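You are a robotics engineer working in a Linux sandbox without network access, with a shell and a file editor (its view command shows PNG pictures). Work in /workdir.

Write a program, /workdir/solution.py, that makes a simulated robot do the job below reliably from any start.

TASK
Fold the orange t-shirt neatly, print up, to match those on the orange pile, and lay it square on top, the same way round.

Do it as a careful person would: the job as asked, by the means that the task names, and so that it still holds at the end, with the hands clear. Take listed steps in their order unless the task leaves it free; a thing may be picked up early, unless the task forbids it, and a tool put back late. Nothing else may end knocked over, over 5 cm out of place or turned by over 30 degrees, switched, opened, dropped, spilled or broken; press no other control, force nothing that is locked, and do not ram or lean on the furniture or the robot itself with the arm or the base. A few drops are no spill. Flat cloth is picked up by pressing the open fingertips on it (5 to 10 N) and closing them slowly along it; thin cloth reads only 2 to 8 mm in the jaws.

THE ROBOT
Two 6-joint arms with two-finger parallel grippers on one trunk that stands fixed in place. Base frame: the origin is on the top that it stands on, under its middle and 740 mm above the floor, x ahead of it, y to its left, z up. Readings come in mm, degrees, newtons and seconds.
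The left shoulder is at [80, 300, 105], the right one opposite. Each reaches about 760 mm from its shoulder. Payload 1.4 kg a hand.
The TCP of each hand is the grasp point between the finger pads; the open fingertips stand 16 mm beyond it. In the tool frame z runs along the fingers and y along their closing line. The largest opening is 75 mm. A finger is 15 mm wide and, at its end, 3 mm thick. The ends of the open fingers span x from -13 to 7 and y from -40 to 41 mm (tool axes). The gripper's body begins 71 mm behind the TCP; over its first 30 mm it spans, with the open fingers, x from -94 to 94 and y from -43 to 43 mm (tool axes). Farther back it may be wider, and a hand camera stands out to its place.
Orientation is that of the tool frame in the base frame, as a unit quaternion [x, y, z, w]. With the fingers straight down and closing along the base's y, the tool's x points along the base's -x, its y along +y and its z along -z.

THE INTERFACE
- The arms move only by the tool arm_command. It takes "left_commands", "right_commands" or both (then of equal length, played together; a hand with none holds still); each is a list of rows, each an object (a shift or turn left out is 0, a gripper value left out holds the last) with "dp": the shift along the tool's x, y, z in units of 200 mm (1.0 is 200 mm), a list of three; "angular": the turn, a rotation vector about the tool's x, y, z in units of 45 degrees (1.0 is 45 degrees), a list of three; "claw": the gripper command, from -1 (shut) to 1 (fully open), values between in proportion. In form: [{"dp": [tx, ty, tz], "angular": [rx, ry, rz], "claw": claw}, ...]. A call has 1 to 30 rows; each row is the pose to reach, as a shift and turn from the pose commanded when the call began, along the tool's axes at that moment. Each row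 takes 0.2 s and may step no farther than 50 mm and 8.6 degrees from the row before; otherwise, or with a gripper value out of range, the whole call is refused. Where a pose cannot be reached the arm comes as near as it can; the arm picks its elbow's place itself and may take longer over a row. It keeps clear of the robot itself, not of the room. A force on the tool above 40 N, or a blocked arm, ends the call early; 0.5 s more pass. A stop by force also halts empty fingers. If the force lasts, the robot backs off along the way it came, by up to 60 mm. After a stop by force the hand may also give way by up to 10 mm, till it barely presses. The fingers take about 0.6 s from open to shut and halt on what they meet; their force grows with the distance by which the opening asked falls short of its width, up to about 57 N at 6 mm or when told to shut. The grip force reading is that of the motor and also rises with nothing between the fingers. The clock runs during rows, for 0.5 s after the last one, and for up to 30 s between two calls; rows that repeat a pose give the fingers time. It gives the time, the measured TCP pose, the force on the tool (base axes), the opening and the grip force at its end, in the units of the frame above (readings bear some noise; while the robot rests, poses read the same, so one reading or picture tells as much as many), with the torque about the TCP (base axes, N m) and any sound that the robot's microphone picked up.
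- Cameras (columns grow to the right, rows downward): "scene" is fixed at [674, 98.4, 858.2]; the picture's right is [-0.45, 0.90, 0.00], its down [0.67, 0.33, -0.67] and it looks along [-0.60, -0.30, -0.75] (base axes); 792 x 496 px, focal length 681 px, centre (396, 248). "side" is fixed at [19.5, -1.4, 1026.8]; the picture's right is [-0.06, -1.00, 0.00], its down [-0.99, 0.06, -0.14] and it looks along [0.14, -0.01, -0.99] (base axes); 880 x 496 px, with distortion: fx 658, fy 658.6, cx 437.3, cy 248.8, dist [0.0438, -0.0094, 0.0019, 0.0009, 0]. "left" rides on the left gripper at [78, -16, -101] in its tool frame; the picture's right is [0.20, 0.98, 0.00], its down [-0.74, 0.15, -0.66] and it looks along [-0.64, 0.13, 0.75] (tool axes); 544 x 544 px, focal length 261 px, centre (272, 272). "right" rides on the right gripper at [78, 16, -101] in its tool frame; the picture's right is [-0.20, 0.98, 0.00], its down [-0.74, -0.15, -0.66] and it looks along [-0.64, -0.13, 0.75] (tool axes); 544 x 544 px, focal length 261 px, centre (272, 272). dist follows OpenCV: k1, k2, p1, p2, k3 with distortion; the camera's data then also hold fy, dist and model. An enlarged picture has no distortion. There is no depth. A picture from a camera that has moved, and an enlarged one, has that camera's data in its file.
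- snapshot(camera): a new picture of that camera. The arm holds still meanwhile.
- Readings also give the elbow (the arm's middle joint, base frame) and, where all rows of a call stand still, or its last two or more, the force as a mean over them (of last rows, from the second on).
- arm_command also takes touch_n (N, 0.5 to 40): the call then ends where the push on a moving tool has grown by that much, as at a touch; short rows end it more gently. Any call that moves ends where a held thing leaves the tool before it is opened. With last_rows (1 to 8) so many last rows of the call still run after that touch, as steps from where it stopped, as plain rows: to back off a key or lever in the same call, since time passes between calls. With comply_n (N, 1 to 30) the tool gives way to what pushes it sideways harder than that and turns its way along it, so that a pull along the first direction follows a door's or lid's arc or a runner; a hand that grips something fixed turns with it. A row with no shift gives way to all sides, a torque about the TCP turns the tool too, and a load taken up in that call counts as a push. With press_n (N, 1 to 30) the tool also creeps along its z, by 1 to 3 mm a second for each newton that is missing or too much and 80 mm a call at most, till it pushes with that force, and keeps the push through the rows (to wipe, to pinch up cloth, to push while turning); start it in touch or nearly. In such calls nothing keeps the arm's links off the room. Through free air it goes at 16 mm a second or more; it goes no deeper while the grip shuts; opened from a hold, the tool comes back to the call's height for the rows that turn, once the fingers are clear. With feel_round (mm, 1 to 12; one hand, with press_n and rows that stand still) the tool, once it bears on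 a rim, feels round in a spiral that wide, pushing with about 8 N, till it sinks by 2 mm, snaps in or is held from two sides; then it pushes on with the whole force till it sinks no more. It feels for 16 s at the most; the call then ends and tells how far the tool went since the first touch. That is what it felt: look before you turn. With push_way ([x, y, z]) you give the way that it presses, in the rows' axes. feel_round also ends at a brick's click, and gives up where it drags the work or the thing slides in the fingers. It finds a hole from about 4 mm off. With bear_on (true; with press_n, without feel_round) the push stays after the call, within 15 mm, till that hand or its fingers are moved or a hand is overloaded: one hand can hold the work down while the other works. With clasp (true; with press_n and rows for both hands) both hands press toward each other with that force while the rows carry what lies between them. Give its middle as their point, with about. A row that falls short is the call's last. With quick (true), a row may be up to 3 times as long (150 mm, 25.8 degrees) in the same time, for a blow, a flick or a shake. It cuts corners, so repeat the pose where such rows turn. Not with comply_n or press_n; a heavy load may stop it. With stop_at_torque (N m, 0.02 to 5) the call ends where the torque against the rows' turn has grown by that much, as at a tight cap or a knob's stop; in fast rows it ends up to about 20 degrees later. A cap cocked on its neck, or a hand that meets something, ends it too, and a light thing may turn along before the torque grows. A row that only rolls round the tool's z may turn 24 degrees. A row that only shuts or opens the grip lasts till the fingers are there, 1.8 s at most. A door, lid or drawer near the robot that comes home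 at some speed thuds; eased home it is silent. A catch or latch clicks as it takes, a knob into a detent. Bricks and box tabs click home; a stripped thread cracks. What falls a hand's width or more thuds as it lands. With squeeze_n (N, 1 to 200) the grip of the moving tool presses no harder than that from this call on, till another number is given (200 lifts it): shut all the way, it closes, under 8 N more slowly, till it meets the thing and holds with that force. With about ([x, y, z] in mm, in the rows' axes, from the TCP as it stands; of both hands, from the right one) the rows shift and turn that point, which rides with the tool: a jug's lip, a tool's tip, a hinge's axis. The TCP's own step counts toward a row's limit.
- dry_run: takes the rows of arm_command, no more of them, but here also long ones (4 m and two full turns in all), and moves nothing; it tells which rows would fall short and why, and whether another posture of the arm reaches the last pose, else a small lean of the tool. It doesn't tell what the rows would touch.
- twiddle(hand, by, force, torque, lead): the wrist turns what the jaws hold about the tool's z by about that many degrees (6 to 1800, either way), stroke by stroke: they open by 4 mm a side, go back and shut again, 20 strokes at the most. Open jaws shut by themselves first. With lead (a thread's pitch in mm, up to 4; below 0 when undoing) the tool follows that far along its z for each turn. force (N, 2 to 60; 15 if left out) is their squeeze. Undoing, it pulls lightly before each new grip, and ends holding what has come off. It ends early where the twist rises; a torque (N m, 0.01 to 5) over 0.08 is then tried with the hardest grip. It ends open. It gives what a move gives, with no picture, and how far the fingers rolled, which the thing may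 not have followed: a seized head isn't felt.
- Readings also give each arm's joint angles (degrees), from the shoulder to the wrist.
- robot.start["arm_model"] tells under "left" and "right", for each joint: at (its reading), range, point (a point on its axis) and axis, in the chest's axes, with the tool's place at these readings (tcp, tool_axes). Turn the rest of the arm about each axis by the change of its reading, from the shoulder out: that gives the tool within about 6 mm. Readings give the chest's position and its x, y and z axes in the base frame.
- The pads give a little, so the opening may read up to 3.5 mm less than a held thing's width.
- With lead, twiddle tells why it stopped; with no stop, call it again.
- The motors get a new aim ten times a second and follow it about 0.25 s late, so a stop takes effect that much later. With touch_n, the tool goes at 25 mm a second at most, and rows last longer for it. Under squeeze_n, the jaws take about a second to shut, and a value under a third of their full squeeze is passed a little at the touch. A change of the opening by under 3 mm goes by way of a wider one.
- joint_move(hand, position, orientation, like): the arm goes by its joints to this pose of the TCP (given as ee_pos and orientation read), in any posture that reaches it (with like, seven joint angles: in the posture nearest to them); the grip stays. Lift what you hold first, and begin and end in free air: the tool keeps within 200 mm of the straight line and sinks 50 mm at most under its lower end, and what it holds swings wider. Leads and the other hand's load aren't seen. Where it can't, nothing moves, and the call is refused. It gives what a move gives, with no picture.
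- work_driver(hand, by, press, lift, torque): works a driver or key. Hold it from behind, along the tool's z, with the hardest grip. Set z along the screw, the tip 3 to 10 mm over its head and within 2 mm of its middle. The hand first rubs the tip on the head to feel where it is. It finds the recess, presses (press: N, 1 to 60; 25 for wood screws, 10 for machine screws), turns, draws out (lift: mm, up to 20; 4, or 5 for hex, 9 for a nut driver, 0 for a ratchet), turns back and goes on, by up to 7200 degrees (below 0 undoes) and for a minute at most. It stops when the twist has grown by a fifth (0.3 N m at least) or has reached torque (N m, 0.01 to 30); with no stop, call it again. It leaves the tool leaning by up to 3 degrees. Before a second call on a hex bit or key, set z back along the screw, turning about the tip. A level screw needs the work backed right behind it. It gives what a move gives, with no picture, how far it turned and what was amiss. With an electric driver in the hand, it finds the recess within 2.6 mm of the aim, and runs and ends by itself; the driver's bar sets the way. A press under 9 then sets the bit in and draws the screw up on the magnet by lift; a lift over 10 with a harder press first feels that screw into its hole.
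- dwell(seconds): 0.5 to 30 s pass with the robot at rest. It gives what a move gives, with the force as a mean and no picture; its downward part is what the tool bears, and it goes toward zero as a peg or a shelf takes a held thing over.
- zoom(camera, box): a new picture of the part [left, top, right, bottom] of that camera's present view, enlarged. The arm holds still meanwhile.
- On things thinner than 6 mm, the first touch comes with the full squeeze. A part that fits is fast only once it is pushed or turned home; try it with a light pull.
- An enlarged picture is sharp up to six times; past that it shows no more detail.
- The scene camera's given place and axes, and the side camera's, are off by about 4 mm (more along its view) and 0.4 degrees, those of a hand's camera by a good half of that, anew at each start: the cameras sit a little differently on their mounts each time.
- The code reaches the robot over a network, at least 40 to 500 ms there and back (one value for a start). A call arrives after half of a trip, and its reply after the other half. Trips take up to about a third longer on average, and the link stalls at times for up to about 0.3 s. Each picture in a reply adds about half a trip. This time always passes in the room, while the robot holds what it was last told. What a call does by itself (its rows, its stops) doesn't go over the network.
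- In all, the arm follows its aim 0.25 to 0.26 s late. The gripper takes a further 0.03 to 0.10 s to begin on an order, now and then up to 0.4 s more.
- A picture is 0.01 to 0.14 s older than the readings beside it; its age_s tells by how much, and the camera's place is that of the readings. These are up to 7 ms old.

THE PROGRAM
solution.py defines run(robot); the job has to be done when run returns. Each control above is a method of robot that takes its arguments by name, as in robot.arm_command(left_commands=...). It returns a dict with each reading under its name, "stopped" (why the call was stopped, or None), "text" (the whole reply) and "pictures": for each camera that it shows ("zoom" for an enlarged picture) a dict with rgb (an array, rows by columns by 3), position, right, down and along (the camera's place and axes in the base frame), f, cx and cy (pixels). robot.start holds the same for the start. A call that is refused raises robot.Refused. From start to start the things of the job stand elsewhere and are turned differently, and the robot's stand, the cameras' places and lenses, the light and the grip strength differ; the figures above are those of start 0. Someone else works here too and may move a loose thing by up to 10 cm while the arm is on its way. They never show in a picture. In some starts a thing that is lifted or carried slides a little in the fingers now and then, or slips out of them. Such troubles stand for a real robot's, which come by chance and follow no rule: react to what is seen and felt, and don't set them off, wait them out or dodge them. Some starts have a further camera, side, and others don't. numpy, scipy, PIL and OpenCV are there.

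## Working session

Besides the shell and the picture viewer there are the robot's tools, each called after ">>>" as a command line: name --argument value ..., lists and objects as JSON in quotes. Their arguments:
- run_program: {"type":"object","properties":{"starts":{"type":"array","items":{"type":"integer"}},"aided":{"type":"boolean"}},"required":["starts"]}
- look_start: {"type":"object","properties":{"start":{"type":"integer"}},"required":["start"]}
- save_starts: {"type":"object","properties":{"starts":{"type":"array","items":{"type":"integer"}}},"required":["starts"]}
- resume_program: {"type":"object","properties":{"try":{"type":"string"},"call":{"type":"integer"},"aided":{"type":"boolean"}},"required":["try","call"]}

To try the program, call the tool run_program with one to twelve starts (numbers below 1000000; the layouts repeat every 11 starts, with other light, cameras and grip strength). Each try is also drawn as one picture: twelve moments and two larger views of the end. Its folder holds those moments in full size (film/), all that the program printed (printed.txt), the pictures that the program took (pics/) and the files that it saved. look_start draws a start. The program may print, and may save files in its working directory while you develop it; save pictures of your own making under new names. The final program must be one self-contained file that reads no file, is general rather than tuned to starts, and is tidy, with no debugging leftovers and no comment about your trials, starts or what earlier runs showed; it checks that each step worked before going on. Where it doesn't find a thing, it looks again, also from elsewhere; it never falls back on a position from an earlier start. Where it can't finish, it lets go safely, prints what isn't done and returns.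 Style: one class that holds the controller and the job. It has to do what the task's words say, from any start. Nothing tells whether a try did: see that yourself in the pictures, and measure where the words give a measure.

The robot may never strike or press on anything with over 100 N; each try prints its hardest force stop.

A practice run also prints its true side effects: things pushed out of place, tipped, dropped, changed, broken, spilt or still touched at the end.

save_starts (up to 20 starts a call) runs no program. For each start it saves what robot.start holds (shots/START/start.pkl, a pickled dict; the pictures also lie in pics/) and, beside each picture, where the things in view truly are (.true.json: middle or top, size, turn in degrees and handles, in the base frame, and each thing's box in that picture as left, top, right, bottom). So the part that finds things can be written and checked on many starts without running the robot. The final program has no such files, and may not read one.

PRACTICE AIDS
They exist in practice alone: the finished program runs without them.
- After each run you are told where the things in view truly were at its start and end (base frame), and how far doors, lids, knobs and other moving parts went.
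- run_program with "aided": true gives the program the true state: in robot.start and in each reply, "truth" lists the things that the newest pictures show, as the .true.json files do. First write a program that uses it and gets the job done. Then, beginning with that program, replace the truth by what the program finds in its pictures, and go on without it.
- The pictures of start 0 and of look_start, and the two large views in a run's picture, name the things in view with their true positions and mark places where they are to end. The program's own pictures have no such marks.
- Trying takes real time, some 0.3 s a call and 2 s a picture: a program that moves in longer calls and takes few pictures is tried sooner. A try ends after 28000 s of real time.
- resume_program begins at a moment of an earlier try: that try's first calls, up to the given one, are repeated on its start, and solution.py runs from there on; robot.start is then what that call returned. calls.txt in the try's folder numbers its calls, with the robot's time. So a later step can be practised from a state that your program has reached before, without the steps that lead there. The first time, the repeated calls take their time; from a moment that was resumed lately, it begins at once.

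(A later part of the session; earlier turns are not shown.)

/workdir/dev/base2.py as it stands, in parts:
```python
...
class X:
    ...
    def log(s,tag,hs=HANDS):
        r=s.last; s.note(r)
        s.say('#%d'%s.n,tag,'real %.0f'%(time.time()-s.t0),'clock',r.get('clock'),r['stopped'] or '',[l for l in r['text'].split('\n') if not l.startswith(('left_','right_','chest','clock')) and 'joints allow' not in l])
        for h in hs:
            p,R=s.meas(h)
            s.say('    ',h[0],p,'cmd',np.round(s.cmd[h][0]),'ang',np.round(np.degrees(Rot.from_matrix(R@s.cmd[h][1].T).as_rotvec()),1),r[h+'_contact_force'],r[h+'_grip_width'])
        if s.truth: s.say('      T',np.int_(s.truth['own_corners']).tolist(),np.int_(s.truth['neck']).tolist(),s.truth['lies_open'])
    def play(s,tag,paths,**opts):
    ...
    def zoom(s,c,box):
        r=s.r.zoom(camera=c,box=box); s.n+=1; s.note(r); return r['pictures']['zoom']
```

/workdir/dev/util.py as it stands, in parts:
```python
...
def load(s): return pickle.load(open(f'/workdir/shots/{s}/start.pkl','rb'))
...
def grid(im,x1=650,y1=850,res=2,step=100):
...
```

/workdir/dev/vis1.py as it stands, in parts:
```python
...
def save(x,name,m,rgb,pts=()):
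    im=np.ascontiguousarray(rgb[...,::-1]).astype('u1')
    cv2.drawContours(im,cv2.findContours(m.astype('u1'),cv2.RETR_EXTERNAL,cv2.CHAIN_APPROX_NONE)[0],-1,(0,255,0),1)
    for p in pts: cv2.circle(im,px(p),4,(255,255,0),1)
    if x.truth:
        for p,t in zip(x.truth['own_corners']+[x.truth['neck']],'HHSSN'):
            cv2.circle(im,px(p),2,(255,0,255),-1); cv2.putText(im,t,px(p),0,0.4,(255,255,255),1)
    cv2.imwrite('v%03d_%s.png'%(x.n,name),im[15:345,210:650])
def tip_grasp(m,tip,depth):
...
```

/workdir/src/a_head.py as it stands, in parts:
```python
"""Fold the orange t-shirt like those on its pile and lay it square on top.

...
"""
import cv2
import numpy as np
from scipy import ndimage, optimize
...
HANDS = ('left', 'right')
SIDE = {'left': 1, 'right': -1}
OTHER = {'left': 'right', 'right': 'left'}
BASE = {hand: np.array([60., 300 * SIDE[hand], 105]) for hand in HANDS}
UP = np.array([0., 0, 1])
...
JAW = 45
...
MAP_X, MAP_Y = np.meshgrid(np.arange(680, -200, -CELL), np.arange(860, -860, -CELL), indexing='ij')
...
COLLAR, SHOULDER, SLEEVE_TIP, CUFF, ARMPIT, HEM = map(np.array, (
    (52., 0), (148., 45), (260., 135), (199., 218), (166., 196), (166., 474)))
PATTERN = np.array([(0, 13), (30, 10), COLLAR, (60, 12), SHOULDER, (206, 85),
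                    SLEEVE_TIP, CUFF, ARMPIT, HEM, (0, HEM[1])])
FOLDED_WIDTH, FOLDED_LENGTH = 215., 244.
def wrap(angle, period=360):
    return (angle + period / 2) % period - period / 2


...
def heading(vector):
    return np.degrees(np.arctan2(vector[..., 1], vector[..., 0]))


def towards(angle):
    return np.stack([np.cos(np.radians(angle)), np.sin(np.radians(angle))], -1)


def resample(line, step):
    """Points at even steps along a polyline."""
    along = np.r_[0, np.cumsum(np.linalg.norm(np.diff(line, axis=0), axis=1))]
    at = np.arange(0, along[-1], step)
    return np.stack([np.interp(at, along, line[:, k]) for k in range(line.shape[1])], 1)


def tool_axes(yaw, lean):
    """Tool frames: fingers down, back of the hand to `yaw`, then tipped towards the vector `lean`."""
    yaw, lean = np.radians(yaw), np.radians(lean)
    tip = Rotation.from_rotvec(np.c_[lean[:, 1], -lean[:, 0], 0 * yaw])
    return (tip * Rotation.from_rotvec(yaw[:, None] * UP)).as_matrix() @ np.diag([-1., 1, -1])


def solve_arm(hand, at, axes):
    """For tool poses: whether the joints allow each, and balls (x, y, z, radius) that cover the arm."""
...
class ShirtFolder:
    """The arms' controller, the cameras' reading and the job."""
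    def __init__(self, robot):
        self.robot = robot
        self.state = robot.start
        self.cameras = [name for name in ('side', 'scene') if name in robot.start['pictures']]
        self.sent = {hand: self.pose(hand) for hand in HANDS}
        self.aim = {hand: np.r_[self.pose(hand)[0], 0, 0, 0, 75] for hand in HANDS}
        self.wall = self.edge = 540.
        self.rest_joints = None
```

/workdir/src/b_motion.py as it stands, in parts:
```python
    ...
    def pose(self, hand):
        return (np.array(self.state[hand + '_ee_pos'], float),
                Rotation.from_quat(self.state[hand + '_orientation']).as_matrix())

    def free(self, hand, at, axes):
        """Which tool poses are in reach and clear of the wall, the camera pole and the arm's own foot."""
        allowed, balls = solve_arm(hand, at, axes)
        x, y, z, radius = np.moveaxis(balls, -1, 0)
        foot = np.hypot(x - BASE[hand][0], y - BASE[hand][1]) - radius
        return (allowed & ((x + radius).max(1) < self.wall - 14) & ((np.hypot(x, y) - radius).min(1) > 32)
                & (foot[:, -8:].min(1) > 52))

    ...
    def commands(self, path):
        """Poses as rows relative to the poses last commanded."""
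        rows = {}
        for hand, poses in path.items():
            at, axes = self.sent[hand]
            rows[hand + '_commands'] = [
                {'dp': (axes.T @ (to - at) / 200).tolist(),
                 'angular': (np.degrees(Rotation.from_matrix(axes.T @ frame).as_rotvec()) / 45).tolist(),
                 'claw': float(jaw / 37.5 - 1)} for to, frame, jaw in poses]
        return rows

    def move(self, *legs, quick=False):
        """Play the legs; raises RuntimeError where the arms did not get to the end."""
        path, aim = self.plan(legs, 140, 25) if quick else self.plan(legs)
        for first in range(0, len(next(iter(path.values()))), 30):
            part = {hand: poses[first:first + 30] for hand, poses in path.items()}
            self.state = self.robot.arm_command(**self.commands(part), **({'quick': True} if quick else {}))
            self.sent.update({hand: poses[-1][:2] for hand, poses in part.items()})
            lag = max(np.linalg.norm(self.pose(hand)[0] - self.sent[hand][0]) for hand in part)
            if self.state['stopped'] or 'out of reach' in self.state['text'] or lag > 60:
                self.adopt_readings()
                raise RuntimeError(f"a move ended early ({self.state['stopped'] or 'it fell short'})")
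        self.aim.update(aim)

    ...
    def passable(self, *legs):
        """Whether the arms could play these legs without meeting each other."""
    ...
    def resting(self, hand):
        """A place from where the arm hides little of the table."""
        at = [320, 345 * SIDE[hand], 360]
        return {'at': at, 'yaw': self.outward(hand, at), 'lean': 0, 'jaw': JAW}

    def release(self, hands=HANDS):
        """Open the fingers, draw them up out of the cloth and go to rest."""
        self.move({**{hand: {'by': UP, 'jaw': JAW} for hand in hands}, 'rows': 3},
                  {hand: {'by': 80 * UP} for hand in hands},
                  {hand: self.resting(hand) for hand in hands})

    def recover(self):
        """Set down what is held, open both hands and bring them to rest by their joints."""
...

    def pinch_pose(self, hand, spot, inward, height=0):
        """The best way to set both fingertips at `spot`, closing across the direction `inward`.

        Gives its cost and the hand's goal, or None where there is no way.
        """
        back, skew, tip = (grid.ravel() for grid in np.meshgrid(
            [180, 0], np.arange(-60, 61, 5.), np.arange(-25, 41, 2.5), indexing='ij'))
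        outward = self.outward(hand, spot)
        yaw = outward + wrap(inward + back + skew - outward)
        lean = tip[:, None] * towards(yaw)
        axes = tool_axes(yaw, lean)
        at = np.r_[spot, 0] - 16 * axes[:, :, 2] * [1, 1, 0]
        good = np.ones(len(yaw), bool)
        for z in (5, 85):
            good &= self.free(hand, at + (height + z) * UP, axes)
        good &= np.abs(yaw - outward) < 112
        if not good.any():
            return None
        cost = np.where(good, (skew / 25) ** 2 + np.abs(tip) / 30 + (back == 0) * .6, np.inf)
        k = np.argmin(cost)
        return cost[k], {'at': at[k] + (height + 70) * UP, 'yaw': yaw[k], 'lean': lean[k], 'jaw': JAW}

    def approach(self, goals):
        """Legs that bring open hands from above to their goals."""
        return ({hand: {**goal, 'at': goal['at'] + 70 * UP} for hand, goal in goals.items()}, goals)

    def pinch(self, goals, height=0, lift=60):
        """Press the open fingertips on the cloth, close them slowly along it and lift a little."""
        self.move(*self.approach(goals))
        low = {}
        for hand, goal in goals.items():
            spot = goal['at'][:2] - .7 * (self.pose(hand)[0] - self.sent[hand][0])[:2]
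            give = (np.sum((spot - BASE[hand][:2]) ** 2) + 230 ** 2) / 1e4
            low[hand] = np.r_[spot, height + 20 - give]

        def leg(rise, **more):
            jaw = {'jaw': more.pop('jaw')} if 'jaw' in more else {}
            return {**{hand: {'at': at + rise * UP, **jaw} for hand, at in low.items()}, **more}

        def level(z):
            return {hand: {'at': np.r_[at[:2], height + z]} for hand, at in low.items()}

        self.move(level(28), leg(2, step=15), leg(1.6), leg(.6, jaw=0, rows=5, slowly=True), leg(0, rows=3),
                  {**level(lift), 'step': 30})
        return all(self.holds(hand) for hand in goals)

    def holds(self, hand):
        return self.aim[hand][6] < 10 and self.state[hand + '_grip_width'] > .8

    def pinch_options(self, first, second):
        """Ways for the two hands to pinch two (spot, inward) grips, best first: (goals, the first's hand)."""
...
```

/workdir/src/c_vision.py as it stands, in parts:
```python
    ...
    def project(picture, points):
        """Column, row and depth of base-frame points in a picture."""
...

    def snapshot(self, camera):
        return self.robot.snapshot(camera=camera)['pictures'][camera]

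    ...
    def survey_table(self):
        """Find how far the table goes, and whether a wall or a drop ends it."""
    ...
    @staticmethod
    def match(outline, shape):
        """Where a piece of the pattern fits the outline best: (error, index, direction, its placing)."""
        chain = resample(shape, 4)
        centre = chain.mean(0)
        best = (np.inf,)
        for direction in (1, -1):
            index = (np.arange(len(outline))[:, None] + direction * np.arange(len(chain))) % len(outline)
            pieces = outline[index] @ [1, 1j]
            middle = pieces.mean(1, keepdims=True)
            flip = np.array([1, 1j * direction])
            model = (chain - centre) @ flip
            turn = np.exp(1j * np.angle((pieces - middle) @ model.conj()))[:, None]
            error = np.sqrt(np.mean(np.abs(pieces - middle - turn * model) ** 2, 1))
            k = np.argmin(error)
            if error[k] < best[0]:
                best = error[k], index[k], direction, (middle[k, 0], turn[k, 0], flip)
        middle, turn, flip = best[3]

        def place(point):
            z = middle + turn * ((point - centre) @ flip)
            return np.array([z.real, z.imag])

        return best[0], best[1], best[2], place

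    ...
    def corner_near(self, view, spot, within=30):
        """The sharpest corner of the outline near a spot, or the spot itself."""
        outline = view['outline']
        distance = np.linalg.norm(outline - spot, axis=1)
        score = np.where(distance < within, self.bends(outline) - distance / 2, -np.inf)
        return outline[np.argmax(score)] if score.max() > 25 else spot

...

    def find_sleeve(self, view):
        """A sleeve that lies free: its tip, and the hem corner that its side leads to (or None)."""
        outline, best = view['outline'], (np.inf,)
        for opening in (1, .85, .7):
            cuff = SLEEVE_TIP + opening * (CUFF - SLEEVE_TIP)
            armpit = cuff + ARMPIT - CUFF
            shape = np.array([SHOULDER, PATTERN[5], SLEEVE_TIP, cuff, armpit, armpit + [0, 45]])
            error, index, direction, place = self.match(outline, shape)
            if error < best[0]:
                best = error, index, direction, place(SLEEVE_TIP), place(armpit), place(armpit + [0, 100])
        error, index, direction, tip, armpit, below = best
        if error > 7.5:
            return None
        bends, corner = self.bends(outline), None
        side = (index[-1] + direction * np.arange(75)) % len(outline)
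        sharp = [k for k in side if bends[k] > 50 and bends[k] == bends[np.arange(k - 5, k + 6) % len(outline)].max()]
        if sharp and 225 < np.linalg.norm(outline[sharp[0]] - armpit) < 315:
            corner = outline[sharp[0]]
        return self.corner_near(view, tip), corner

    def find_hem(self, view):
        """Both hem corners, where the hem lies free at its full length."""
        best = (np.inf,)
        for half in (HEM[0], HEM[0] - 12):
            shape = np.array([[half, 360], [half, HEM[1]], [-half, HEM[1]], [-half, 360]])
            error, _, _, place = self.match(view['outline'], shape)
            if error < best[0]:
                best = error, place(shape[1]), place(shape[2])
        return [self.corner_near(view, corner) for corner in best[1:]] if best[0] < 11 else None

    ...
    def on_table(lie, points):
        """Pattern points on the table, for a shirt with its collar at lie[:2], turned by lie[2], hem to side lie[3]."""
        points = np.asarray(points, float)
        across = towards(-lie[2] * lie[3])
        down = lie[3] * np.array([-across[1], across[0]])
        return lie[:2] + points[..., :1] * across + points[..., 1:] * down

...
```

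View /workdir/v/m.jpg

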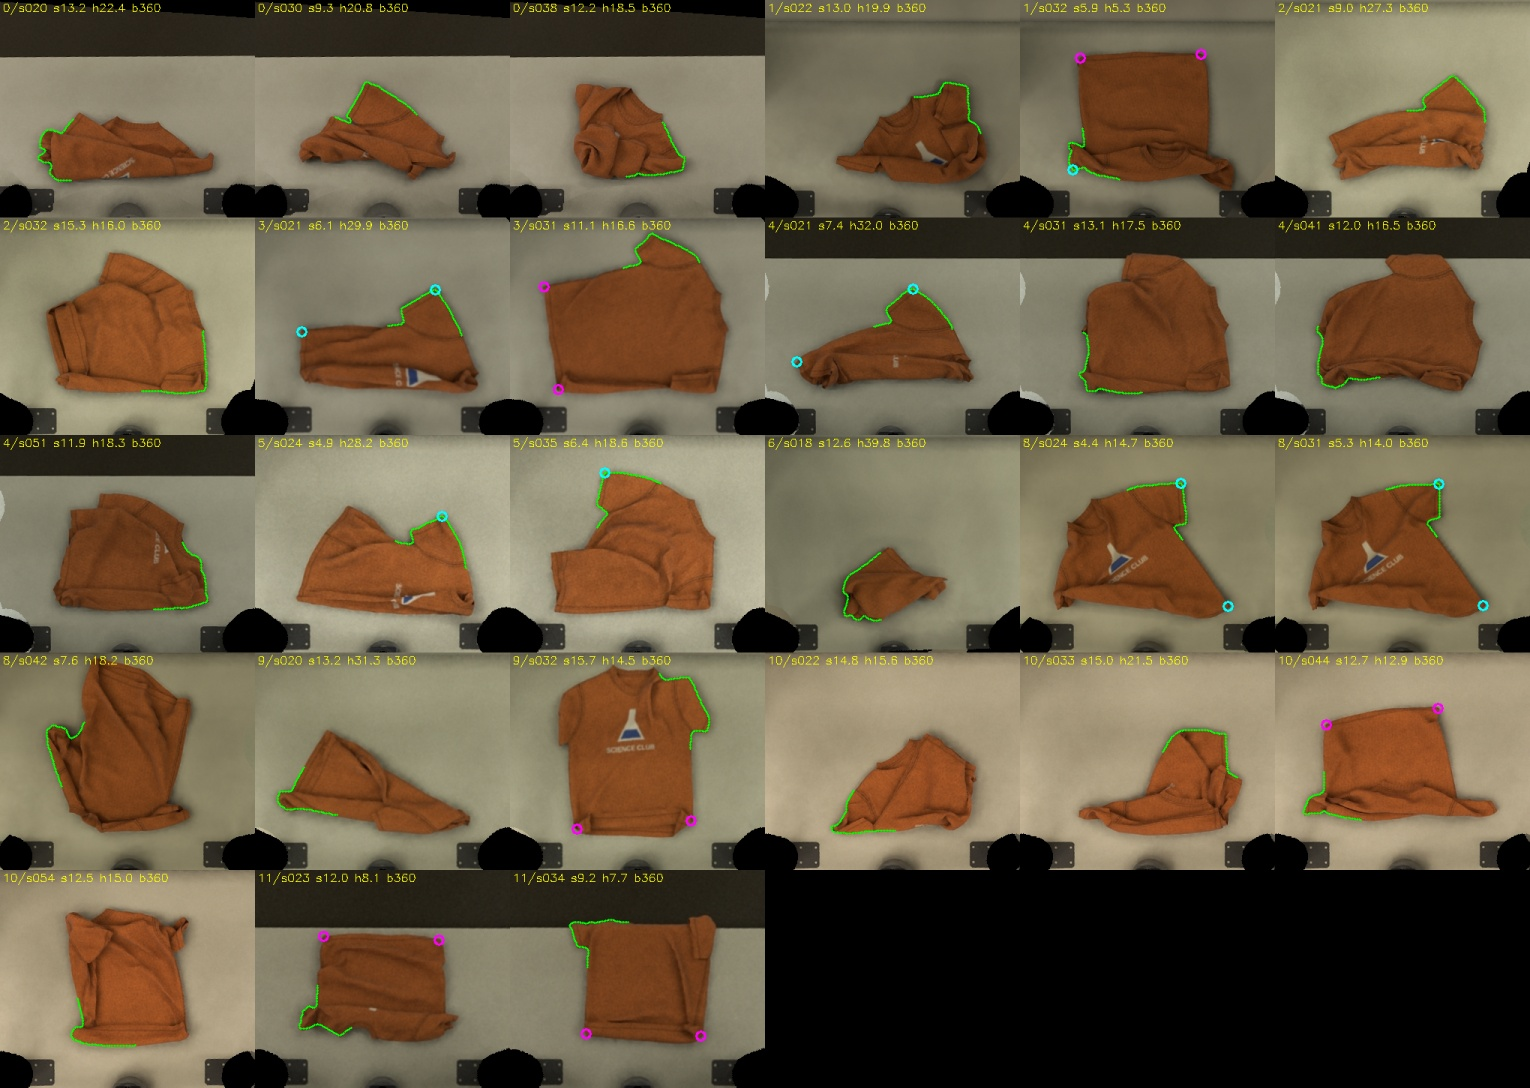

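```bash
cd /workdir/src; python3 - <<'E'
s=open('c_vision.py').read()
a=s.index('    def find_sleeve'); b=s.index('    def find_hem')
s=s[:a]+'''    def find_sleeve(self, view):
        """A sleeve that lies free on the far side: its tip, and the hem corner that its side leads to (or None)."""
        outline, best = view['outline'], (7.5, None)
        for opening, underarm, splay in product((1, .8, .62), (1, .4), (60, 90, 120)):
            cuff = SLEEVE_TIP + opening * (CUFF - SLEEVE_TIP)
            armpit = cuff + underarm * (ARMPIT - CUFF)
            shape = np.array([(SHOULDER + PATTERN[5]) / 2, PATTERN[5], SLEEVE_TIP, cuff, armpit,
                              armpit + 55 * towards(splay)])
            error, index, direction, place = self.match(outline, shape, outline[:, 0] > 190)
            error += (1 - opening) * 2 + (1 - underarm) * 2 + abs(splay - 90) / 50
            if error < best[0]:
                best = error, index[-1], direction, place(SLEEVE_TIP), place(armpit)
        if best[1] is None:
            return None
        _, last, direction, tip, armpit = best
        bends, corner = self.bends(outline), None
        side = (last + direction * np.arange(75)) % len(outline)
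        sharp = [k for k in side if bends[k] > 50 and bends[k] == bends[np.arange(k - 5, k + 6) % len(outline)].max()]
        if sharp and 225 < np.linalg.norm(outline[sharp[0]] - armpit) < 315:
            corner = outline[sharp[0]]
        return self.corner_near(view, tip), corner

'''+s[b:]
s=s.replace("def match(outline, shape):","def match(outline, shape, usable):")
s=s.replace("            k = np.argmin(error)\n","            error += 1e3 * (1 - usable[index].mean(1))\n            k = np.argmin(error)\n")
s=s.replace("self.match(view['outline'], shape)","self.match(view['outline'], shape, view['outline'][:, 0] > 190)")
s=s.replace("if best[0] < 11 else None","if best[0] < 13 else None")
open('c_vision.py','w').write(s)
s=open('a_head.py').read()
s=s.replace('import cv2\n','from itertools import product\n\nimport cv2\n')
s=s.replace("        self.rest_joints = None\n","        self.rest_joints = {}\n        self.cloth_side = {}\n")
open('a_head.py','w').write(s)
s=open('b_motion.py').read()
s=s.replace("def pinch_pose(self, hand, spot, inward, height=0):","def pinch_pose(self, hand, spot, inward, height=0, play=25, fits=None):")
s=s.replace("""        good &= np.abs(yaw - outward) < 112
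""","""        good &= np.abs(yaw - outward) < 140
        if fits:
            good &= fits(yaw)
""")
s=s.replace("(skew / 25) ** 2","(skew / play) ** 2")
s=s.replace("'lean': lean[k], 'jaw': JAW}","'lean': lean[k], 'jaw': JAW,\n                         'cloth side': wrap(inward - yaw[k])}")
a=s.index('    def pinch(self'); b=s.index('    def holds')
s=s[:a]+'''    def pinch(self, goals, height=0, lift=45 * UP):
        """Press the open fingertips on the cloth, close them slowly along it and lift a little."""
        self.move(*self.approach(goals))
        spots, depths = {}, {}
        for hand, goal in goals.items():
            spots[hand] = np.r_[goal['at'][:2] - .7 * (self.pose(hand)[0] - self.sent[hand][0])[:2], height + 20]
            depths[hand] = (np.sum((spots[hand] - BASE[hand])[:2] ** 2) + 230 ** 2) / 1e4
            self.cloth_side[hand] = goal['cloth side']

        def pressed(rise, **goal):
            return {hand: {'at': at + (rise - depths[hand]) * UP, **goal} for hand, at in spots.items()}

        self.move({hand: {'at': at + 8 * UP} for hand, at in spots.items()},
                  {**pressed(2), 'step': 15}, pressed(1.6),
                  {**pressed(.6, jaw=0), 'rows': 5, 'slowly': True}, {**pressed(0), 'rows': 3},
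                  {hand: {'at': at + 5 * UP} for hand, at in spots.items()},
                  {**{hand: {'at': at + lift} for hand, at in spots.items()}, 'step': 30})
        return all(self.holds(hand) for hand in goals)

'''+s[b:]
open('b_motion.py','w').write(s)
E
cat > d_job.py <<'E'
    # ------------------------------------------------------- spreading the shirt

    def pinch_one(self, view, tip, hands=HANDS):
        """Pinch a tip with the hand that suits it best; gives that hand, or None after a miss."""
        grip = self.grip_at(view, tip)
        options = [(found[0] - SIDE[hand] * tip[1] / 100, hand, found[1])
                   for hand in hands for found in [self.pinch_pose(hand, *grip)] if found]
        for _, hand, goal in sorted(options, key=lambda option: option[0]):
            if self.passable(*self.approach({hand: goal})):
                if self.pinch({hand: goal}):
                    return hand
                self.release([hand])
                break
        return None

    def pinch_two(self, first, second, **options):
        """Pinch two grips; gives the hand on the first, or None with both hands free again."""
        for goals, hand in self.pinch_options(first, second):
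            if self.passable(*self.approach(goals)):
                if self.pinch(goals, **options):
                    return hand
                self.release()
                break
        return None

    def draw_out(self, hand):
        """Let the shirt hang from one hand, then trail it across the table."""
        def to(x, y, z):
            at = [x, SIDE[hand] * y, z]
            return {hand: {'at': at, 'yaw': self.outward(hand, at), 'lean': 0}}

        self.move(to(290, 50, 350), to(290, -30, 600))
        self.move(to(290, -30, 490), to(290, -30, 610), to(290, -30, 490), to(290, -30, 600), quick=True)
        self.move(to(270, -170, 540), to(310, 290, 60))

    def take_ends(self, view, tip):
        """Take the shirt by a tip and by the end that then hangs lowest; gives how far apart they are."""
        hand = self.pinch_one(view, tip)
        for again in (True, True, False):
            if not hand:
                return None
            self.draw_out(hand)
            for _ in range(2):
                view = self.look()
                distance = np.linalg.norm(view['points'] - self.pose(hand)[0][:2], axis=1)
                other = self.pinch_one(view, view['points'][np.argmax(distance)], [OTHER[hand]])
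                if other:
                    break
            if other and (distance.max() > 400 or not again and distance.max() > 250):
                return distance.max()
            self.release([hand])
            hand = other
        self.release()
        return None

    def gather(self, places, yaws):
        """Legs that raise two hands, which hold the shirt, to places side by side."""
        return ({hand: {'at': np.r_[.7 * self.aim[hand][:2] + .3 * places[hand][:2], 250], 'lean': 0} for hand in HANDS},
                {hand: {'at': places[hand], 'yaw': yaws[hand]} for hand in HANDS})

    def shake(self):
        """Swing the hanging shirt to and fro so that its layers fall apart."""
        self.move(*({hand: {'by': [x, 0, 0]} for hand in HANDS} for x in (-80, 110, -110, 80)), quick=True)

    def lay_across(self, span):
        """Pull the held edge taut, shake the shirt out and lay it down towards the robot."""
        def both(x, z):
            return {hand: {'at': np.array([x, SIDE[hand] * span / 2, z])} for hand in HANDS}

        self.move(*self.gather({hand: goal['at'] for hand, goal in both(400, 540).items()},
                               {hand: 0 for hand in HANDS}))
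        while True:
            reached = self.pose('left')[0][1] - self.pose('right')[0][1]
            if span - reached > 20 or span > 620:
                break
            span += 45
            self.move(both(400, 540))
        span = reached + 8
        self.shake()
        far = min(self.edge - 15, self.wall - 60, 500)
        near = 185 + max(span - 400, 0) / 8
        self.move(both(far, 470), both(far, 370), both(near, max(370 - far + near, 50)), both(near, 50))
        self.release()
        return {hand: np.array([near, SIDE[hand] * span / 2]) for hand in HANDS}

    def lay_by_side(self, hem_hand):
        """Lay down the shirt, held by a sleeve and a hem corner, till only the near flap hangs; gives its lie."""
        far = self.wall - 42 if self.wall < np.inf else self.edge + 20
        lie = np.array([0, -255 * SIDE[hem_hand], np.clip((555 - far) / 8, 0, 10), SIDE[hem_hand]])
        lie[0] = far - self.on_table(lie, SLEEVE_TIP)[0]
        held = self.side_grips(hem_hand, -1)

        def above(across, rise):
            return {hand: {'at': np.r_[self.on_table(lie, [across, b + np.sign(b - 300) * 7]),
                                       SLEEVE_TIP[0] - a + rise]} for hand, (a, b) in held.items()}

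        yaws = {hand: np.clip(wrap(180 + 45 * SIDE[hand] * (hand == hem_hand) - self.cloth_side[hand]), -45, 45)
                for hand in HANDS}
        start = SLEEVE_TIP[0] - 10
        self.move(*self.gather({hand: goal['at'] for hand, goal in above(390 - lie[0], 70).items()}, yaws))
        self.shake()
        legs = [{**above(start, 70), 'step': 35}, above(start, 25), {}, {}]
        for hand, (a, b) in held.items():
            line = -self.half_width(b)
            stop = line + 10 + max(0, (185 if hand == hem_hand else 150) - self.on_table(lie, [line + 10, b])[0])
            legs[2][hand] = above(stop, stop - start + 20)[hand]
            legs[3][hand] = above(stop, line - start + 10)[hand]
        self.move(*legs)
        return lie

    @staticmethod
    def side_grips(hem_hand, side):
        """Where in the pattern the hands hold one side of the shirt."""
        return {hem_hand: (HEM - [14, 14]) * [side, 1], OTHER[hem_hand]: (SLEEVE_TIP - [19, 0]) * [side, 1]}

    @staticmethod
    def half_width(down):
        """Half the folded width; a little less at the hem, so that the lower half stays hidden."""
        return FOLDED_WIDTH / 2 - 7 * down / HEM[1]

    def far_side(self, view, lie):
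        """Grips on the far hem corner and the far sleeve's tip."""
        return [self.grip_at(view, self.corner_near(view, self.on_table(lie, corner))) for corner in (HEM, SLEEVE_TIP)]

    def finish_flap(self, lie, held, lean=0):
        """From above the fold line, bring the held points to their mirror images and let go."""
        self.move({**{hand: {'at': np.r_[self.on_table(lie, [2 * np.sign(a) * self.half_width(b) - a, b]), 40],
                             'lean': [lean, 0]} for hand, (a, b) in held.items()}, 'step': 30})
        self.release()

    def spread(self):
        """Get the shirt flat on its front, with the near side folded in; gives its lie."""
        lie = ends = None
        for attempt in range(self.ROUNDS):
            view = self.look()
            grips, tip = self.choose_grips(view, lie, ends, attempt)
            lie = ends = hem_hand = None
            for pair in grips:
                hem_hand = hem_hand or self.pinch_two(*pair)
            if hem_hand:
                guess = self.lay_by_side(hem_hand)
                view = self.look()
                lie, body, sleeve = self.fit_pattern(view, guess)
                self.finish_flap(lie if body < 25 else guess, self.side_grips(hem_hand, -1))
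                if body < 13 and sleeve < 25 and view['print'].sum() < 60:
                    return lie
            elif (span := self.take_ends(self.look() if grips else view, tip)):
                ends = self.lay_across(span)
        raise RuntimeError('the shirt would not lie flat')

    def choose_grips(self, view, lie, ends, attempt):
        """Pairs of grips (hem corner, sleeve tip of the same side), and a tip to lift the shirt by instead."""
        sleeve = self.find_sleeve(view) if attempt else None
        tip = sleeve[0] if sleeve else view['points'][np.argmax(view['points'] @ towards(70 * np.sin(2.4 * attempt)))]
        if lie is not None:
            lie, body, misfit = self.fit_pattern(view, lie)
            if body < 24 and misfit < 35:
                return [self.far_side(view, lie)], tip
        hem = self.find_hem(view) if ends else None
        if hem and np.linalg.norm(ends['left'] - ends['right']) > 450:
            pairs = []
            for hand in HANDS:
                corner = max(hem, key=lambda point: SIDE[hand] * point[1])
                end = view['points'][np.argmax(view['points'] @ [-.3, SIDE[hand]])]
                pairs.append((self.grip_at(view, corner), self.grip_at(view, end, 22)))
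            return pairs, tip
        if sleeve and sleeve[1] is not None:
            return [(self.grip_at(view, sleeve[1]), self.grip_at(view, sleeve[0]))], tip
        return [], tip

    # ----------------------------------------------------------------- folding

    def in_pattern(self, lie, points):
        """Table points as (across, down) of a shirt that lies so."""
        origin = self.on_table(lie, [0, 0])
        return (points - origin) @ (self.on_table(lie, np.eye(2)) - origin).T

    def fold_far_side(self, lie):
        """Fold the far side and its sleeve in over the back."""
        for _ in range(3):
            view = self.look()
            lie = self.fit_pattern(view, lie)[0]
            grips = self.far_side(view, lie)
            hem_hand = self.pinch_two(*grips, lift=np.array([-18, 0, 25]))
            if hem_hand:
                break
        else:
            raise RuntimeError('the far side could not be pinched')
        held = {hand: self.in_pattern(lie, spot) for hand, (spot, _) in zip((hem_hand, OTHER[hem_hand]), grips)}
        self.move({**{hand: {'at': np.r_[self.on_table(lie, [self.half_width(b), b]), a - self.half_width(b) + 20]}
                      for hand, (a, b) in held.items()}, 'step': 30})
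        self.finish_flap(lie, held, lean=30)
        return lie

    def measure_strip(self, view, lie):
        """The folded strip: its lie, and per slice along it the places of its near and far edges."""
        lie = np.array(lie)
        for _ in range(2):
            across, down = self.in_pattern(lie, view['points']).T
            top, bottom = np.percentile(down, [.2, 99])
            levels = np.arange(top + 55, bottom - 15, 10)
            edges = np.array([[side(across[np.abs(down - level) < 3]) for side in (np.min, np.max)] for level in levels])
            slope, middle = np.polyfit(levels - top, edges.mean(1), 1)
            lie[:2] = self.on_table(lie, [middle, top])
            lie[2] += np.degrees(np.arctan(slope))
        return lie, bottom - top + 4, edges - edges.mean()

    def fold_in_half(self, lie):
        """Bring the hem over onto the shoulders."""
        for _ in range(3):
            view = self.look(10)
            lie, length, edges = self.measure_strip(view, lie)
            grips = [self.grip_at(view, self.corner_near(view, self.on_table(lie, [edge, length])), 24)
                     for edge in edges[-1]]
            near_hand = self.pinch_two(*grips, lift=np.r_[0, -25 * lie[3], 30])
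            if near_hand:
                break
        else:
            raise RuntimeError('the hem could not be pinched')
        held = {hand: self.in_pattern(lie, spot) for hand, (spot, _) in zip((near_hand, OTHER[near_hand]), grips)}
        line = FOLDED_LENGTH - 6
        legs = []
        for along, rise in ((.5, .6), (0, .88), (-.55, .55), (-1, .1)):
            leg = {'step': 40}
            for hand, (a, b) in held.items():
                at = np.r_[self.on_table(lie, [a, line + along * (b - line)]), 25 + rise * (b - line)]
                outward = self.outward(hand, at)
                leg[hand] = {'at': at, 'yaw': outward + np.clip(wrap(self.aim[hand][3] - outward), -40, 40),
                             'lean': (45 * rise if hand == near_hand else 0) * towards(outward)}
            legs.append(leg)
        self.move(*legs)
        self.release()
        return lie

    # --------------------------------------------------------------- the pile

    def upright_lean(self, hand, at, yaw):
        """The least lean along the closing line that lets the hand be here, so that what hangs from it stays level."""
        tips = np.array(sorted(np.arange(-55, 56, 2.), key=abs))
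        lean = tips[:, None] * towards(yaw + 90)
        good = self.free(hand, np.tile(at, (len(tips), 1)), tool_axes(np.full(len(tips), yaw), lean))
        return lean[np.argmax(good)]

    def measure_packet(self, view, lie):
        """The middle of the folded edge, the direction to the collar from there, the width and the length."""
        centre, size, angle = cv2.minAreaRect(view['points'].astype('f4'))
        expected = heading(self.on_table(lie, [0, -1]) - lie[:2])
        collar = expected + wrap(angle - expected, 90)
        along, across = (view['points'] @ towards(collar + turn) for turn in (0, 90))
        middle = np.abs(across - np.median(across)) < 25
        edge = along[middle].min() * towards(collar) + (across.min() + across.max()) / 2 * towards(collar + 90)
        return edge, collar, np.ptp(across), along.max() - along[middle].min()

    def carry(self, lie, centre, collar, top):
        """Pinch the packet's folded edge, let it hang, and lay it print up on the pile."""
        hand = 'left' if centre[1] > 0 else 'right'
        target = centre - FOLDED_LENGTH / 2 * towards(collar)
        hang = FOLDED_LENGTH - 14
        touch = np.r_[target + (hang + 12) * towards(collar), top + hang + 8]
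        end = np.r_[target + 14 * towards(collar), top + 34]
        for _ in range(3):
            edge, lying, _, _ = self.measure_packet(self.look(12), lie)
            turn = collar - lying + 180

            def fits(yaw):
                return np.all([np.abs(wrap(yaw + turn - self.outward(hand, at))) < 100 for at in (touch, end)], 0)

            found = self.pinch_pose(hand, edge + 14 * towards(lying), lying + 90, play=6, fits=fits)
            if not found:
                raise RuntimeError('the packet cannot be turned to suit the pile')
            if self.pinch({hand: found[1]}, lift=np.r_[20 * towards(lying), 35]):
                break
            self.release([hand])
        else:
            raise RuntimeError('the packet could not be pinched')
        first = self.aim[hand][3]
        last = self.outward(hand, touch) + wrap(first + turn - self.outward(hand, touch))
        lifted = np.r_[edge + 130 * towards(lying), touch[2] + 15]
        swing = (self.outward(hand, lifted) + self.outward(hand, touch)) / 2
        stops = [(np.r_[edge + 90 * towards(lying), 140], first), (lifted, first),
                 (np.r_[BASE[hand][:2] + 340 * towards(swing), lifted[2]], (first + last) / 2),
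                 (touch + 15 * UP, last), (touch, last), ((touch + end) / 2, last), (end, last)]
        legs = [{hand: {'at': at, 'yaw': yaw, 'lean': self.upright_lean(hand, at, yaw)}, 'step': 30} for at, yaw in stops]
        self.move(*legs[:4])
        self.move(*legs[4:])
        self.move({hand: {'by': UP, 'jaw': 30}, 'rows': 3}, {hand: {'by': 80 * UP}})
        return hand

    def viewpoint(self, hand, centre, radius=185):
        """A goal from which the hand's camera sees all of a disc, as nearly from above as may be."""
        picture = self.robot.start['pictures'][hand]
        at, axes = (np.array(self.robot.start[hand + '_ee_pos']),
                    Rotation.from_quat(self.robot.start[hand + '_orientation']).as_matrix())
        mount = axes.T @ (picture['position'] - at)
        optics = axes.T @ np.array([picture[axis] for axis in ('right', 'down', 'along')]).T
        swing, reach, z, roll, tip, nod = (grid.ravel() for grid in np.meshgrid(
            self.outward(hand, centre) + np.arange(-45, 46, 15), np.arange(220, 421, 50), np.arange(220, 381, 40),
            np.arange(-100, 101, 25), np.arange(15, 56, 10), (0, -15, -30)))
        at = np.c_[BASE[hand][:2] + reach[:, None] * towards(swing), z]
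        yaw = swing + roll
        lean = tip[:, None] * towards(swing) + nod[:, None] * towards(yaw)
        axes = tool_axes(yaw, lean)
        rim = np.c_[centre + radius * towards(np.arange(0, 360, 30)), np.full(12, 30)]
        eye = at + axes @ mount
        ray = (rim - eye[:, None]) @ (axes @ optics)
        column, row = (ray[..., k] / np.maximum(ray[..., 2], 1) * picture['f'] for k in (0, 1))
        outside = np.maximum.reduce([np.abs(column) - picture['cx'] + 15, -row - picture['cy'] + 15, row + 15]).max(1)
        cost = 5 * np.maximum(outside, 0) + np.linalg.norm(eye[:, :2] - centre, axis=1) + .3 * z
        k = np.argmin(np.where(self.free(hand, at, axes), cost, np.inf))
        return {'at': at[k], 'yaw': yaw[k], 'lean': lean[k], 'jaw': 75}

    ROUNDS = 7

    def run(self):
        self.move({hand: self.resting(hand) for hand in HANDS})
        self.rest_joints = {hand: self.state[hand + '_joint angles'] for hand in HANDS}
        self.survey_table()
        self.job()
E
cat > z_dev.py <<'E'


import os, pickle, time, traceback
class Spy:
    def __init__(s,robot): s.r=robot; s.start=robot.start; s.Refused=robot.Refused; s.n=0; s.f=open('log.txt','w'); s.t0=time.time(); s.truth=None; s.pile=None; s.clock=0; s.note(robot.start)
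    def note(s,r):
        for t in r.get('truth') or []:
            if t['name']=='orange t-shirt': s.truth=t
            if t['name'].startswith('folded') and t['centre'][2]>22: s.pile=t
    def say(s,*a): print(*[np.round(x,1).tolist() if isinstance(x,(np.ndarray,float,np.floating)) else x for x in a],file=s.f,flush=True)
    def __getattr__(s,name):
        def call(**k):
            r=getattr(s.r,name)(**k); s.n+=1; s.note(r); s.clock=r.get('clock') or s.clock
            odd=[l[:260] for l in r['text'].split('\n') if not l.startswith(('left_','right_','chest','clock','truth'))]
            if name=='arm_command':
                import sys; fr=sys._getframe(); names=[]
                while fr: names.append(fr.f_code.co_name); fr=fr.f_back
                hs=[h for h in HANDS if h+'_commands' in k]
                s.say('#%d'%s.n,'/'.join([n for n in names if n not in('call','move','wrapped')][:2][::-1]),len(k[hs[0]+'_commands']),'t=%.0f/%.0f'%(s.clock,time.time()-s.t0),*['%s%s F%s w%s'%(h[0],np.int_(r[h+'_ee_pos']).tolist(),np.int_(r[h+'_contact_force']).tolist(),r[h+'_grip_width']) for h in hs],odd or '')
            elif name not in('snapshot','zoom'): s.say('#%d'%s.n,name,odd)
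            return r
        return call
class Dev(ShirtFolder):
    def px(s,p): return int((860-p[1])/2),int((680-p[0])/2)
    def flush(s):
        if getattr(s,'im',None) is not None: cv2.imwrite(s.imname,s.im[20:330,230:630])
    def look(s,*a):
        import sys; v=super().look(*a); r=s.robot; who=sys._getframe(1).f_code.co_name
        s.im=np.ascontiguousarray(v['rgb'][...,::-1]); s.imname='v%03d_%s.png'%(r.n,who)
        if r.truth:
            for p,t in zip(r.truth['own_corners']+[r.truth['neck']],'HHSSN'): cv2.putText(s.im,t,(s.px(p)[0]-3,s.px(p)[1]+3),0,0.3,(255,255,255),1)
            r.say('   T',np.int_(r.truth['own_corners']).tolist(),np.int_(r.truth['neck']).tolist(),r.truth['lies_open'],r.truth['top_z'])
        r.say('   look',who,'area',v['mask'].sum()*4,'print',v['print'].sum())
        pickle.dump(dict(mask=np.packbits(v['mask']),seen=np.packbits(v['seen']),rgb=cv2.imencode('.jpg',v['rgb'],[1,97])[1],truth=r.truth,edge=s.edge,wall=s.wall),open(s.imname[:-3]+'pkl','wb'))
        s.flush(); return v
    def grip_at(s,*a):
        g=super().grip_at(*a); cv2.circle(s.im,s.px(g[0]),4,(255,255,0),1); s.flush(); return g
    def fit_pattern(s,v,guess):
        lie,b,sl=super().fit_pattern(v,guess); s.robot.say('   fit',np.array(guess),lie,b,sl)
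        cv2.polylines(s.im,[np.array([s.px(p) for p in s.on_table(lie,np.vstack([PATTERN[::-1]*[-1,1],PATTERN]))])],False,(0,255,0),1); cv2.putText(s.im,'%.0f %.0f'%(b,sl),(540,40),0,.5,(0,255,255),1); s.flush()
        return lie,b,sl
    def pinch(s,goals,**k):
        ok=super().pinch(goals,**k); s.robot.say('   PINCH',ok,*[(h,np.int_(g['at'][:2]).tolist(),int(g['yaw']),np.int_(g['lean']).tolist(),int(g['cloth side'])) for h,g in goals.items()]); return ok
    def measure_strip(s,*a):
        o=super().measure_strip(*a); s.robot.say('   strip',o[0],o[1],np.int_(o[2][::4].T).tolist()); return o
    def measure_packet(s,*a):
        o=super().measure_packet(*a); s.robot.say('   packet',*o); return o
    def closeup(s,name,c,half=200,z=10):
        for cam in s.cameras:
            p=s.robot.start['pictures'][cam]; P=np.array([[c[0]+i*half,c[1]+j*half,z] for i in(-1,1) for j in(-1,1)]); u,v,_=s.project(p,P); h,w=p['rgb'].shape[:2]
            box=[int(max(u.min(),0)),int(max(v.min(),0)),int(min(u.max(),w)),int(min(v.max(),h))]
            if box[2]-box[0]>40 and box[3]-box[1]>40:
                cv2.imwrite('z%03d_%s_%s.jpg'%(s.robot.n,name,cam),s.robot.zoom(camera=cam,box=box)['pictures']['zoom']['rgb'][...,::-1])
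    def handview(s,name,hand,goal):
        s.move({hand:goal}); p=s.snapshot(hand); pickle.dump(dict(p=p,pile=s.robot.pile,truth=s.robot.truth,pose=s.pose(hand)),open('h_%s.pkl'%name,'wb')); cv2.imwrite('h_%s.jpg'%name,p['rgb'][...,::-1])
    def job(s):
        r=s.robot; r.say('edge',s.edge,s.wall)
        T=r.pile; c=np.array(T['centre'][:2]); hand='left' if c[1]>0 else 'right'
        vp=s.viewpoint(hand,c); r.say('vp',vp); s.handview('before',hand,vp); s.move({hand:s.resting(hand)})
        for k in range(3):
            try:
                lie=s.spread(); s.closeup('near',(330,0),270)
                lie=s.fold_far_side(lie); s.closeup('strip',(280,0),260)
                lie=s.fold_in_half(lie); s.closeup('packet',(280,-130*lie[3]))
                s.carry(lie,c,T['yaw']+90,41.); s.handview('after',hand,vp); s.move({hand:s.resting(hand)}); s.closeup('pile',c,200,50)
                print('DONE',r.clock); return
            except RuntimeError as e:
                r.say('TROUBLE',str(e)); print('TROUBLE',r.n,e)
                if r.clock>230 or 'flat' in str(e): return
                s.recover()
def run(robot):
    try: Dev(Spy(robot)).run()
    except Exception: print(traceback.format_exc()[-900:])
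E
cat > /workdir/dev/mock.py <<'E'
"""kinematic stand-in: checks reach and arm-to-arm gaps of every planned move"""
import sys,pickle,numpy as np
exec(''.join(open('/workdir/src/'+f).read() for f in ('a_head.py','b_motion.py','c_vision.py','d_job.py')))
class R:
    def __init__(s,st): s.start=st; s.p={h:(np.array(st[h+'_ee_pos']),Rotation.from_quat(st[h+'_orientation']).as_matrix()) for h in HANDS}; s.t=0; s.verbose=True
    def dry_run(s,**k): return dict(text='ok')
    def arm_command(s,quick=False,**k):
        P={h:[s.p[h]] for h in HANDS}; n=len(next(iter(k.values())))
        for h in HANDS:
            p,A=s.p[h]
            for i in range(n):
                r=k[h+'_commands'][i] if h+'_commands' in k else dict(dp=[0,0,0],angular=[0,0,0])
                q=(p+A@np.array(r['dp'])*200,A@Rotation.from_rotvec(np.radians(np.array(r['angular'])*45)).as_matrix())
                d=np.linalg.norm(q[0]-P[h][-1][0]); a=np.degrees(Rotation.from_matrix(q[1]@P[h][-1][1].T).magnitude())
                assert d<=50*(3 if quick else 1) and a<=8.6*(3 if quick else 1),(d,a)
                P[h].append(q)
            s.p[h]=P[h][-1]
        B={h:solve_arm(h,np.array([a for a,b in P[h]]),np.array([b for a,b in P[h]])) for h in HANDS}
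        gap=[(cdist(l[:,:3],r[:,:3])-l[:,3:]-r[:,3]).min() for l,r in zip(B['left'][1],B['right'][1])]
        low=min((B[h][1][:,:-2,2]-B[h][1][:,:-2,3]).min() for h in HANDS)
        s.t+=n*.2+.8; fr=sys._getframe(2).f_code.co_name
        tilt={h:int(np.degrees(np.arccos(-s.p[h][1][2,2]))) for h in HANDS}
        if s.verbose or min(gap)<25 or low<5: print(' ',fr,n,'gap %.0f@%d low %.0f'%(min(gap),np.argmin(gap),low),'bad',[int((~B[h][0]).sum()) for h in HANDS],*[(np.int_(s.p[h][0]).tolist(),tilt[h]) for h in HANDS])
        out=dict(stopped=None,text='')
        for h in HANDS: out.update({h+'_ee_pos':s.p[h][0],h+'_orientation':Rotation.from_matrix(s.p[h][1]).as_quat(),h+'_grip_width':3.})
        return out
def poly(P):
    m=np.zeros(MAP_X.shape,'u1'); cv2.fillPoly(m,[np.int32(np.c_[(860-P[:,1])/2,(680-P[:,0])/2].round())],1); mask=m>0
    b=max(cv2.findContours(m,cv2.RETR_EXTERNAL,cv2.CHAIN_APPROX_NONE)[0],key=len)[:,0]; b=np.c_[MAP_X[b[:,1],0],MAP_Y[0,b[:,0]]]
    return dict(mask=mask,seen=np.ones_like(mask),outline=resample(ndimage.gaussian_filter1d(b,1.2,axis=0,mode='wrap'),4),points=np.c_[MAP_X[mask],MAP_Y[mask]],print=np.zeros(3))
def trial(edge,wall,hem,centre,collar,verbose):
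    r=R(pickle.load(open('/workdir/shots/0/start.pkl','rb'))); r.verbose=verbose; F=ShirtFolder(r); F.edge=edge; F.wall=wall
    F.move({h:F.resting(h) for h in HANDS}); F.cloth_side={h:180 for h in HANDS}
    full=np.vstack([PATTERN[::-1]*[-1,1],PATTERN]); clip=lambda lo,hi,b=999:np.c_[np.clip(full[:,0],lo,hi),np.minimum(full[:,1],b)]
    lie=F.lay_by_side(hem); print('lie',lie.round()); F.finish_flap(lie,F.side_grips(hem,-1))
    F.look=lambda *a:poly(F.on_table(lie,clip(-107,999))); v=F.look(); print(F.fit_pattern(v,lie+[10,-10,3,0]))
    h=F.pinch_two(*F.far_side(v,lie)); F.lay_by_side(h); F.finish_flap(lie,F.side_grips(hem,-1))
    F.fold_far_side(lie)
    F.look=lambda *a:poly(F.on_table(lie,clip(-105,105))); F.fold_in_half(lie)
    F.look=lambda *a:poly(F.on_table(lie,clip(-105,105,240))); hand=F.carry(lie,np.array(centre,float),collar,41.)
    vp=F.viewpoint(hand,np.array(centre,float)); F.move({hand:vp}); F.move({hand:F.resting(hand)}); print(vp,r.t)
if __name__=='__main__':
  for i,a in enumerate([(600,600,'left',(192,-582),-13),(600,600,'right',(123,-561),3),(550,550,'left',(150,-500),25),(450,np.inf,'left',(205,520),180),(497,np.inf,'right',(270,510),180)]):
    print('==',a)
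    try: trial(*a,i==0)
    except RuntimeError as e: print('ERR',e)
E
cd /workdir; time python3 dev/mock.py
```

```text
== (600, 600, 'left', (192, -582), -13)
  trial 7 gap 489@0 low 63 bad [0, 0] ([320, 345, 360], 43) ([320, -345, 359], 43)
  lay_by_side 14 gap 250@14 low 63 bad [0, 0] ([390, 211, 482], 69) ([390, -126, 570], 96)
  shake 4 gap 245@2 low 63 bad [0, 0] ([390, 211, 482], 69) ([390, -126, 570], 96)
  lay_by_side 21 gap 211@21 low 63 bad [0, 0] ([207, 211, 71], 0) ([202, -126, 155], 0)
lie [ 298. -255.    0.    1.]
  finish_flap 6 gap 205@6 low 63 bad [0, 0] ([248, 204, 39], 0) ([327, -119, 39], 0)
  release 13 gap 205@0 low 63 bad [0, 0] ([320, 345, 359], 43) ([320, -344, 359], 43)
(array([ 2.99199041e+02, -2.53614942e+02, -2.97048201e-02,  1.00000000e+00]), np.float32(3.6511955), np.float32(2.4640553))
  pinch 10 gap 190@10 low 63 bad [0, 0] ([449, 206, 70], 2) ([530, -117, 69], 30)
  pinch 16 gap 190@0 low 17 bad [0, 0] ([449, 206, 65], 2) ([530, -117, 64], 30)
  lay_by_side 13 gap 190@0 low 63 bad [0, 0] ([390, 212, 482], 69) ([389, -126, 570], 96)
  shake 4 gap 245@2 low 63 bad [0, 0] ([390, 212, 482], 69) ([389, -126, 570], 96)
  lay_by_side 21 gap 211@21 low 63 bad [0, 0] ([207, 212, 71], 0) ([202, -126, 155], 0)
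  finish_flap 6 gap 205@6 low 63 bad [0, 0] ([248, 205, 40], 0) ([327, -119, 39], 0)
  release 13 gap 205@0 low 63 bad [0, 0] ([320, 345, 359], 43) ([319, -344, 359], 43)
  pinch 10 gap 190@9 low 63 bad [0, 0] ([449, 206, 70], 2) ([530, -117, 69], 30)
  pinch 15 gap 190@0 low 17 bad [0, 0] ([431, 206, 45], 2) ([512, -117, 44], 30)
  fold_far_side 6 gap 186@2 low 63 bad [0, 0] ([399, 206, 70], 2) ([404, -118, 153], 30)
  finish_flap 6 gap 185@3 low 63 bad [0, 0] ([349, 206, 40], 30) ([270, -118, 39], 29)
  release 13 gap 187@0 low 63 bad [0, 0] ([320, 344, 359], 43) ([319, -344, 359], 43)
  pinch 16 gap 8@14 low 63 bad [0, 0] ([386, 202, 70], 0) ([212, 198, 69], 14)
  pinch 16 gap 20@6 low 23 bad [0, 0] ([386, 177, 50], 0) ([212, 173, 49], 14)
  fold_in_half 23 gap -15@11 low 63 bad [0, 0] ([386, -222, 46], 39) ([209, -221, 46], 4)
  release 18 gap 18@2 low 63 bad [0, 0] ([320, 345, 360], 43) ([319, -344, 359], 43)
  pinch 11 gap 271@9 low 63 bad [0, 0] ([320, 345, 360], 43) ([298, -29, 69], 0)
  pinch 15 gap 284@3 low 45 bad [0, 0] ([320, 345, 360], 43) ([298, -49, 54], 0)
  carry 27 gap 305@0 low 63 bad [0, 0] ([320, 345, 360], 43) ([308, -608, 294], 39)
  carry 13 gap 538@1 low 63 bad [0, 0] ([320, 345, 360], 43) ([86, -557, 74], 0)
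  carry 5 gap 540@0 low 63 bad [0, 0] ([320, 345, 360], 43) ([86, -557, 155], 0)
  trial 11 gap 520@11 low 63 bad [0, 0] ([320, 345, 360], 43) ([116, -615, 299], 31)
  trial 20 gap 462@10 low 63 bad [0, 0] ([320, 345, 360], 43) ([320, -345, 360], 43)
{'at': array([ 116.02714164, -615.05707324,  300.        ]), 'yaw': np.float64(-179.91640599380906), 'lean': array([ 19.37710448, -24.591949  ]), 'jaw': 75} 97.8
== (600, 600, 'right', (123, -561), 3)
lie [298. 255.   0.  -1.]
(array([ 2.99870894e+02,  2.53696142e+02, -1.34167445e-01, -1.00000000e+00]), np.float32(3.7631485), np.float32(2.579633))
  pinch 16 gap 8@13 low 63 bad [0, 0] ([212, -198, 70], 15) ([386, -202, 70], 0)
  pinch 16 gap 20@4 low 23 bad [0, 0] ([212, -173, 50], 15) ([386, -177, 50], 0)
  fold_in_half 23 gap -15@11 low 63 bad [0, 0] ([209, 221, 46], 4) ([386, 222, 46], 39)
  release 18 gap 17@2 low 63 bad [0, 0] ([319, 344, 360], 43) ([319, -345, 359], 43)
ERR the right hand cannot reach [295.  59.  69. 180.  13.   8.   0.]
== (550, 550, 'left', (150, -500), 25)
ERR the left hand cannot reach [516. 186. 482.  45.   0.   0.  45.]
== (450, inf, 'left', (205, 520), 180)
lie [ 191. -255.   10.    1.]
(array([ 192.04869131, -255.33760064,    9.90715539,    1.        ]), np.float32(2.450437), np.float32(2.742431))/workdir/dev/mock.py:22: RuntimeWarning: invalid value encountered in arccos
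  tilt={h:int(np.degrees(np.arccos(-s.p[h][1][2,2]))) for h in HANDS}
Traceback (most recent call last):
  File "/workdir/dev/mock.py", line 45, in <module>
    try: trial(*a,i==0)
         ~~~~~^^^^^^^^^
  File "/workdir/dev/mock.py", line 37, in trial
    h=F.pinch_two(*F.far_side(v,lie)); F.lay_by_side(h); F.finish_flap(lie,F.side_grips(hem,-1))
                                       ~~~~~~~~~~~~~^^^
  File "<string>", line 620, in lay_by_side
  File "<string>", line 188, in move
  File "/workdir/dev/mock.py", line 22, in arm_command
    tilt={h:int(np.degrees(np.arccos(-s.p[h][1][2,2]))) for h in HANDS}
            ~~~^^^^^^^^^^^^^^^^^^^^^^^^^^^^^^^^^^^^^^^^
ValueError: cannot convert float NaN to integer

real	0m3.396s
user	0m3.287s
sys	0m0.137s
```

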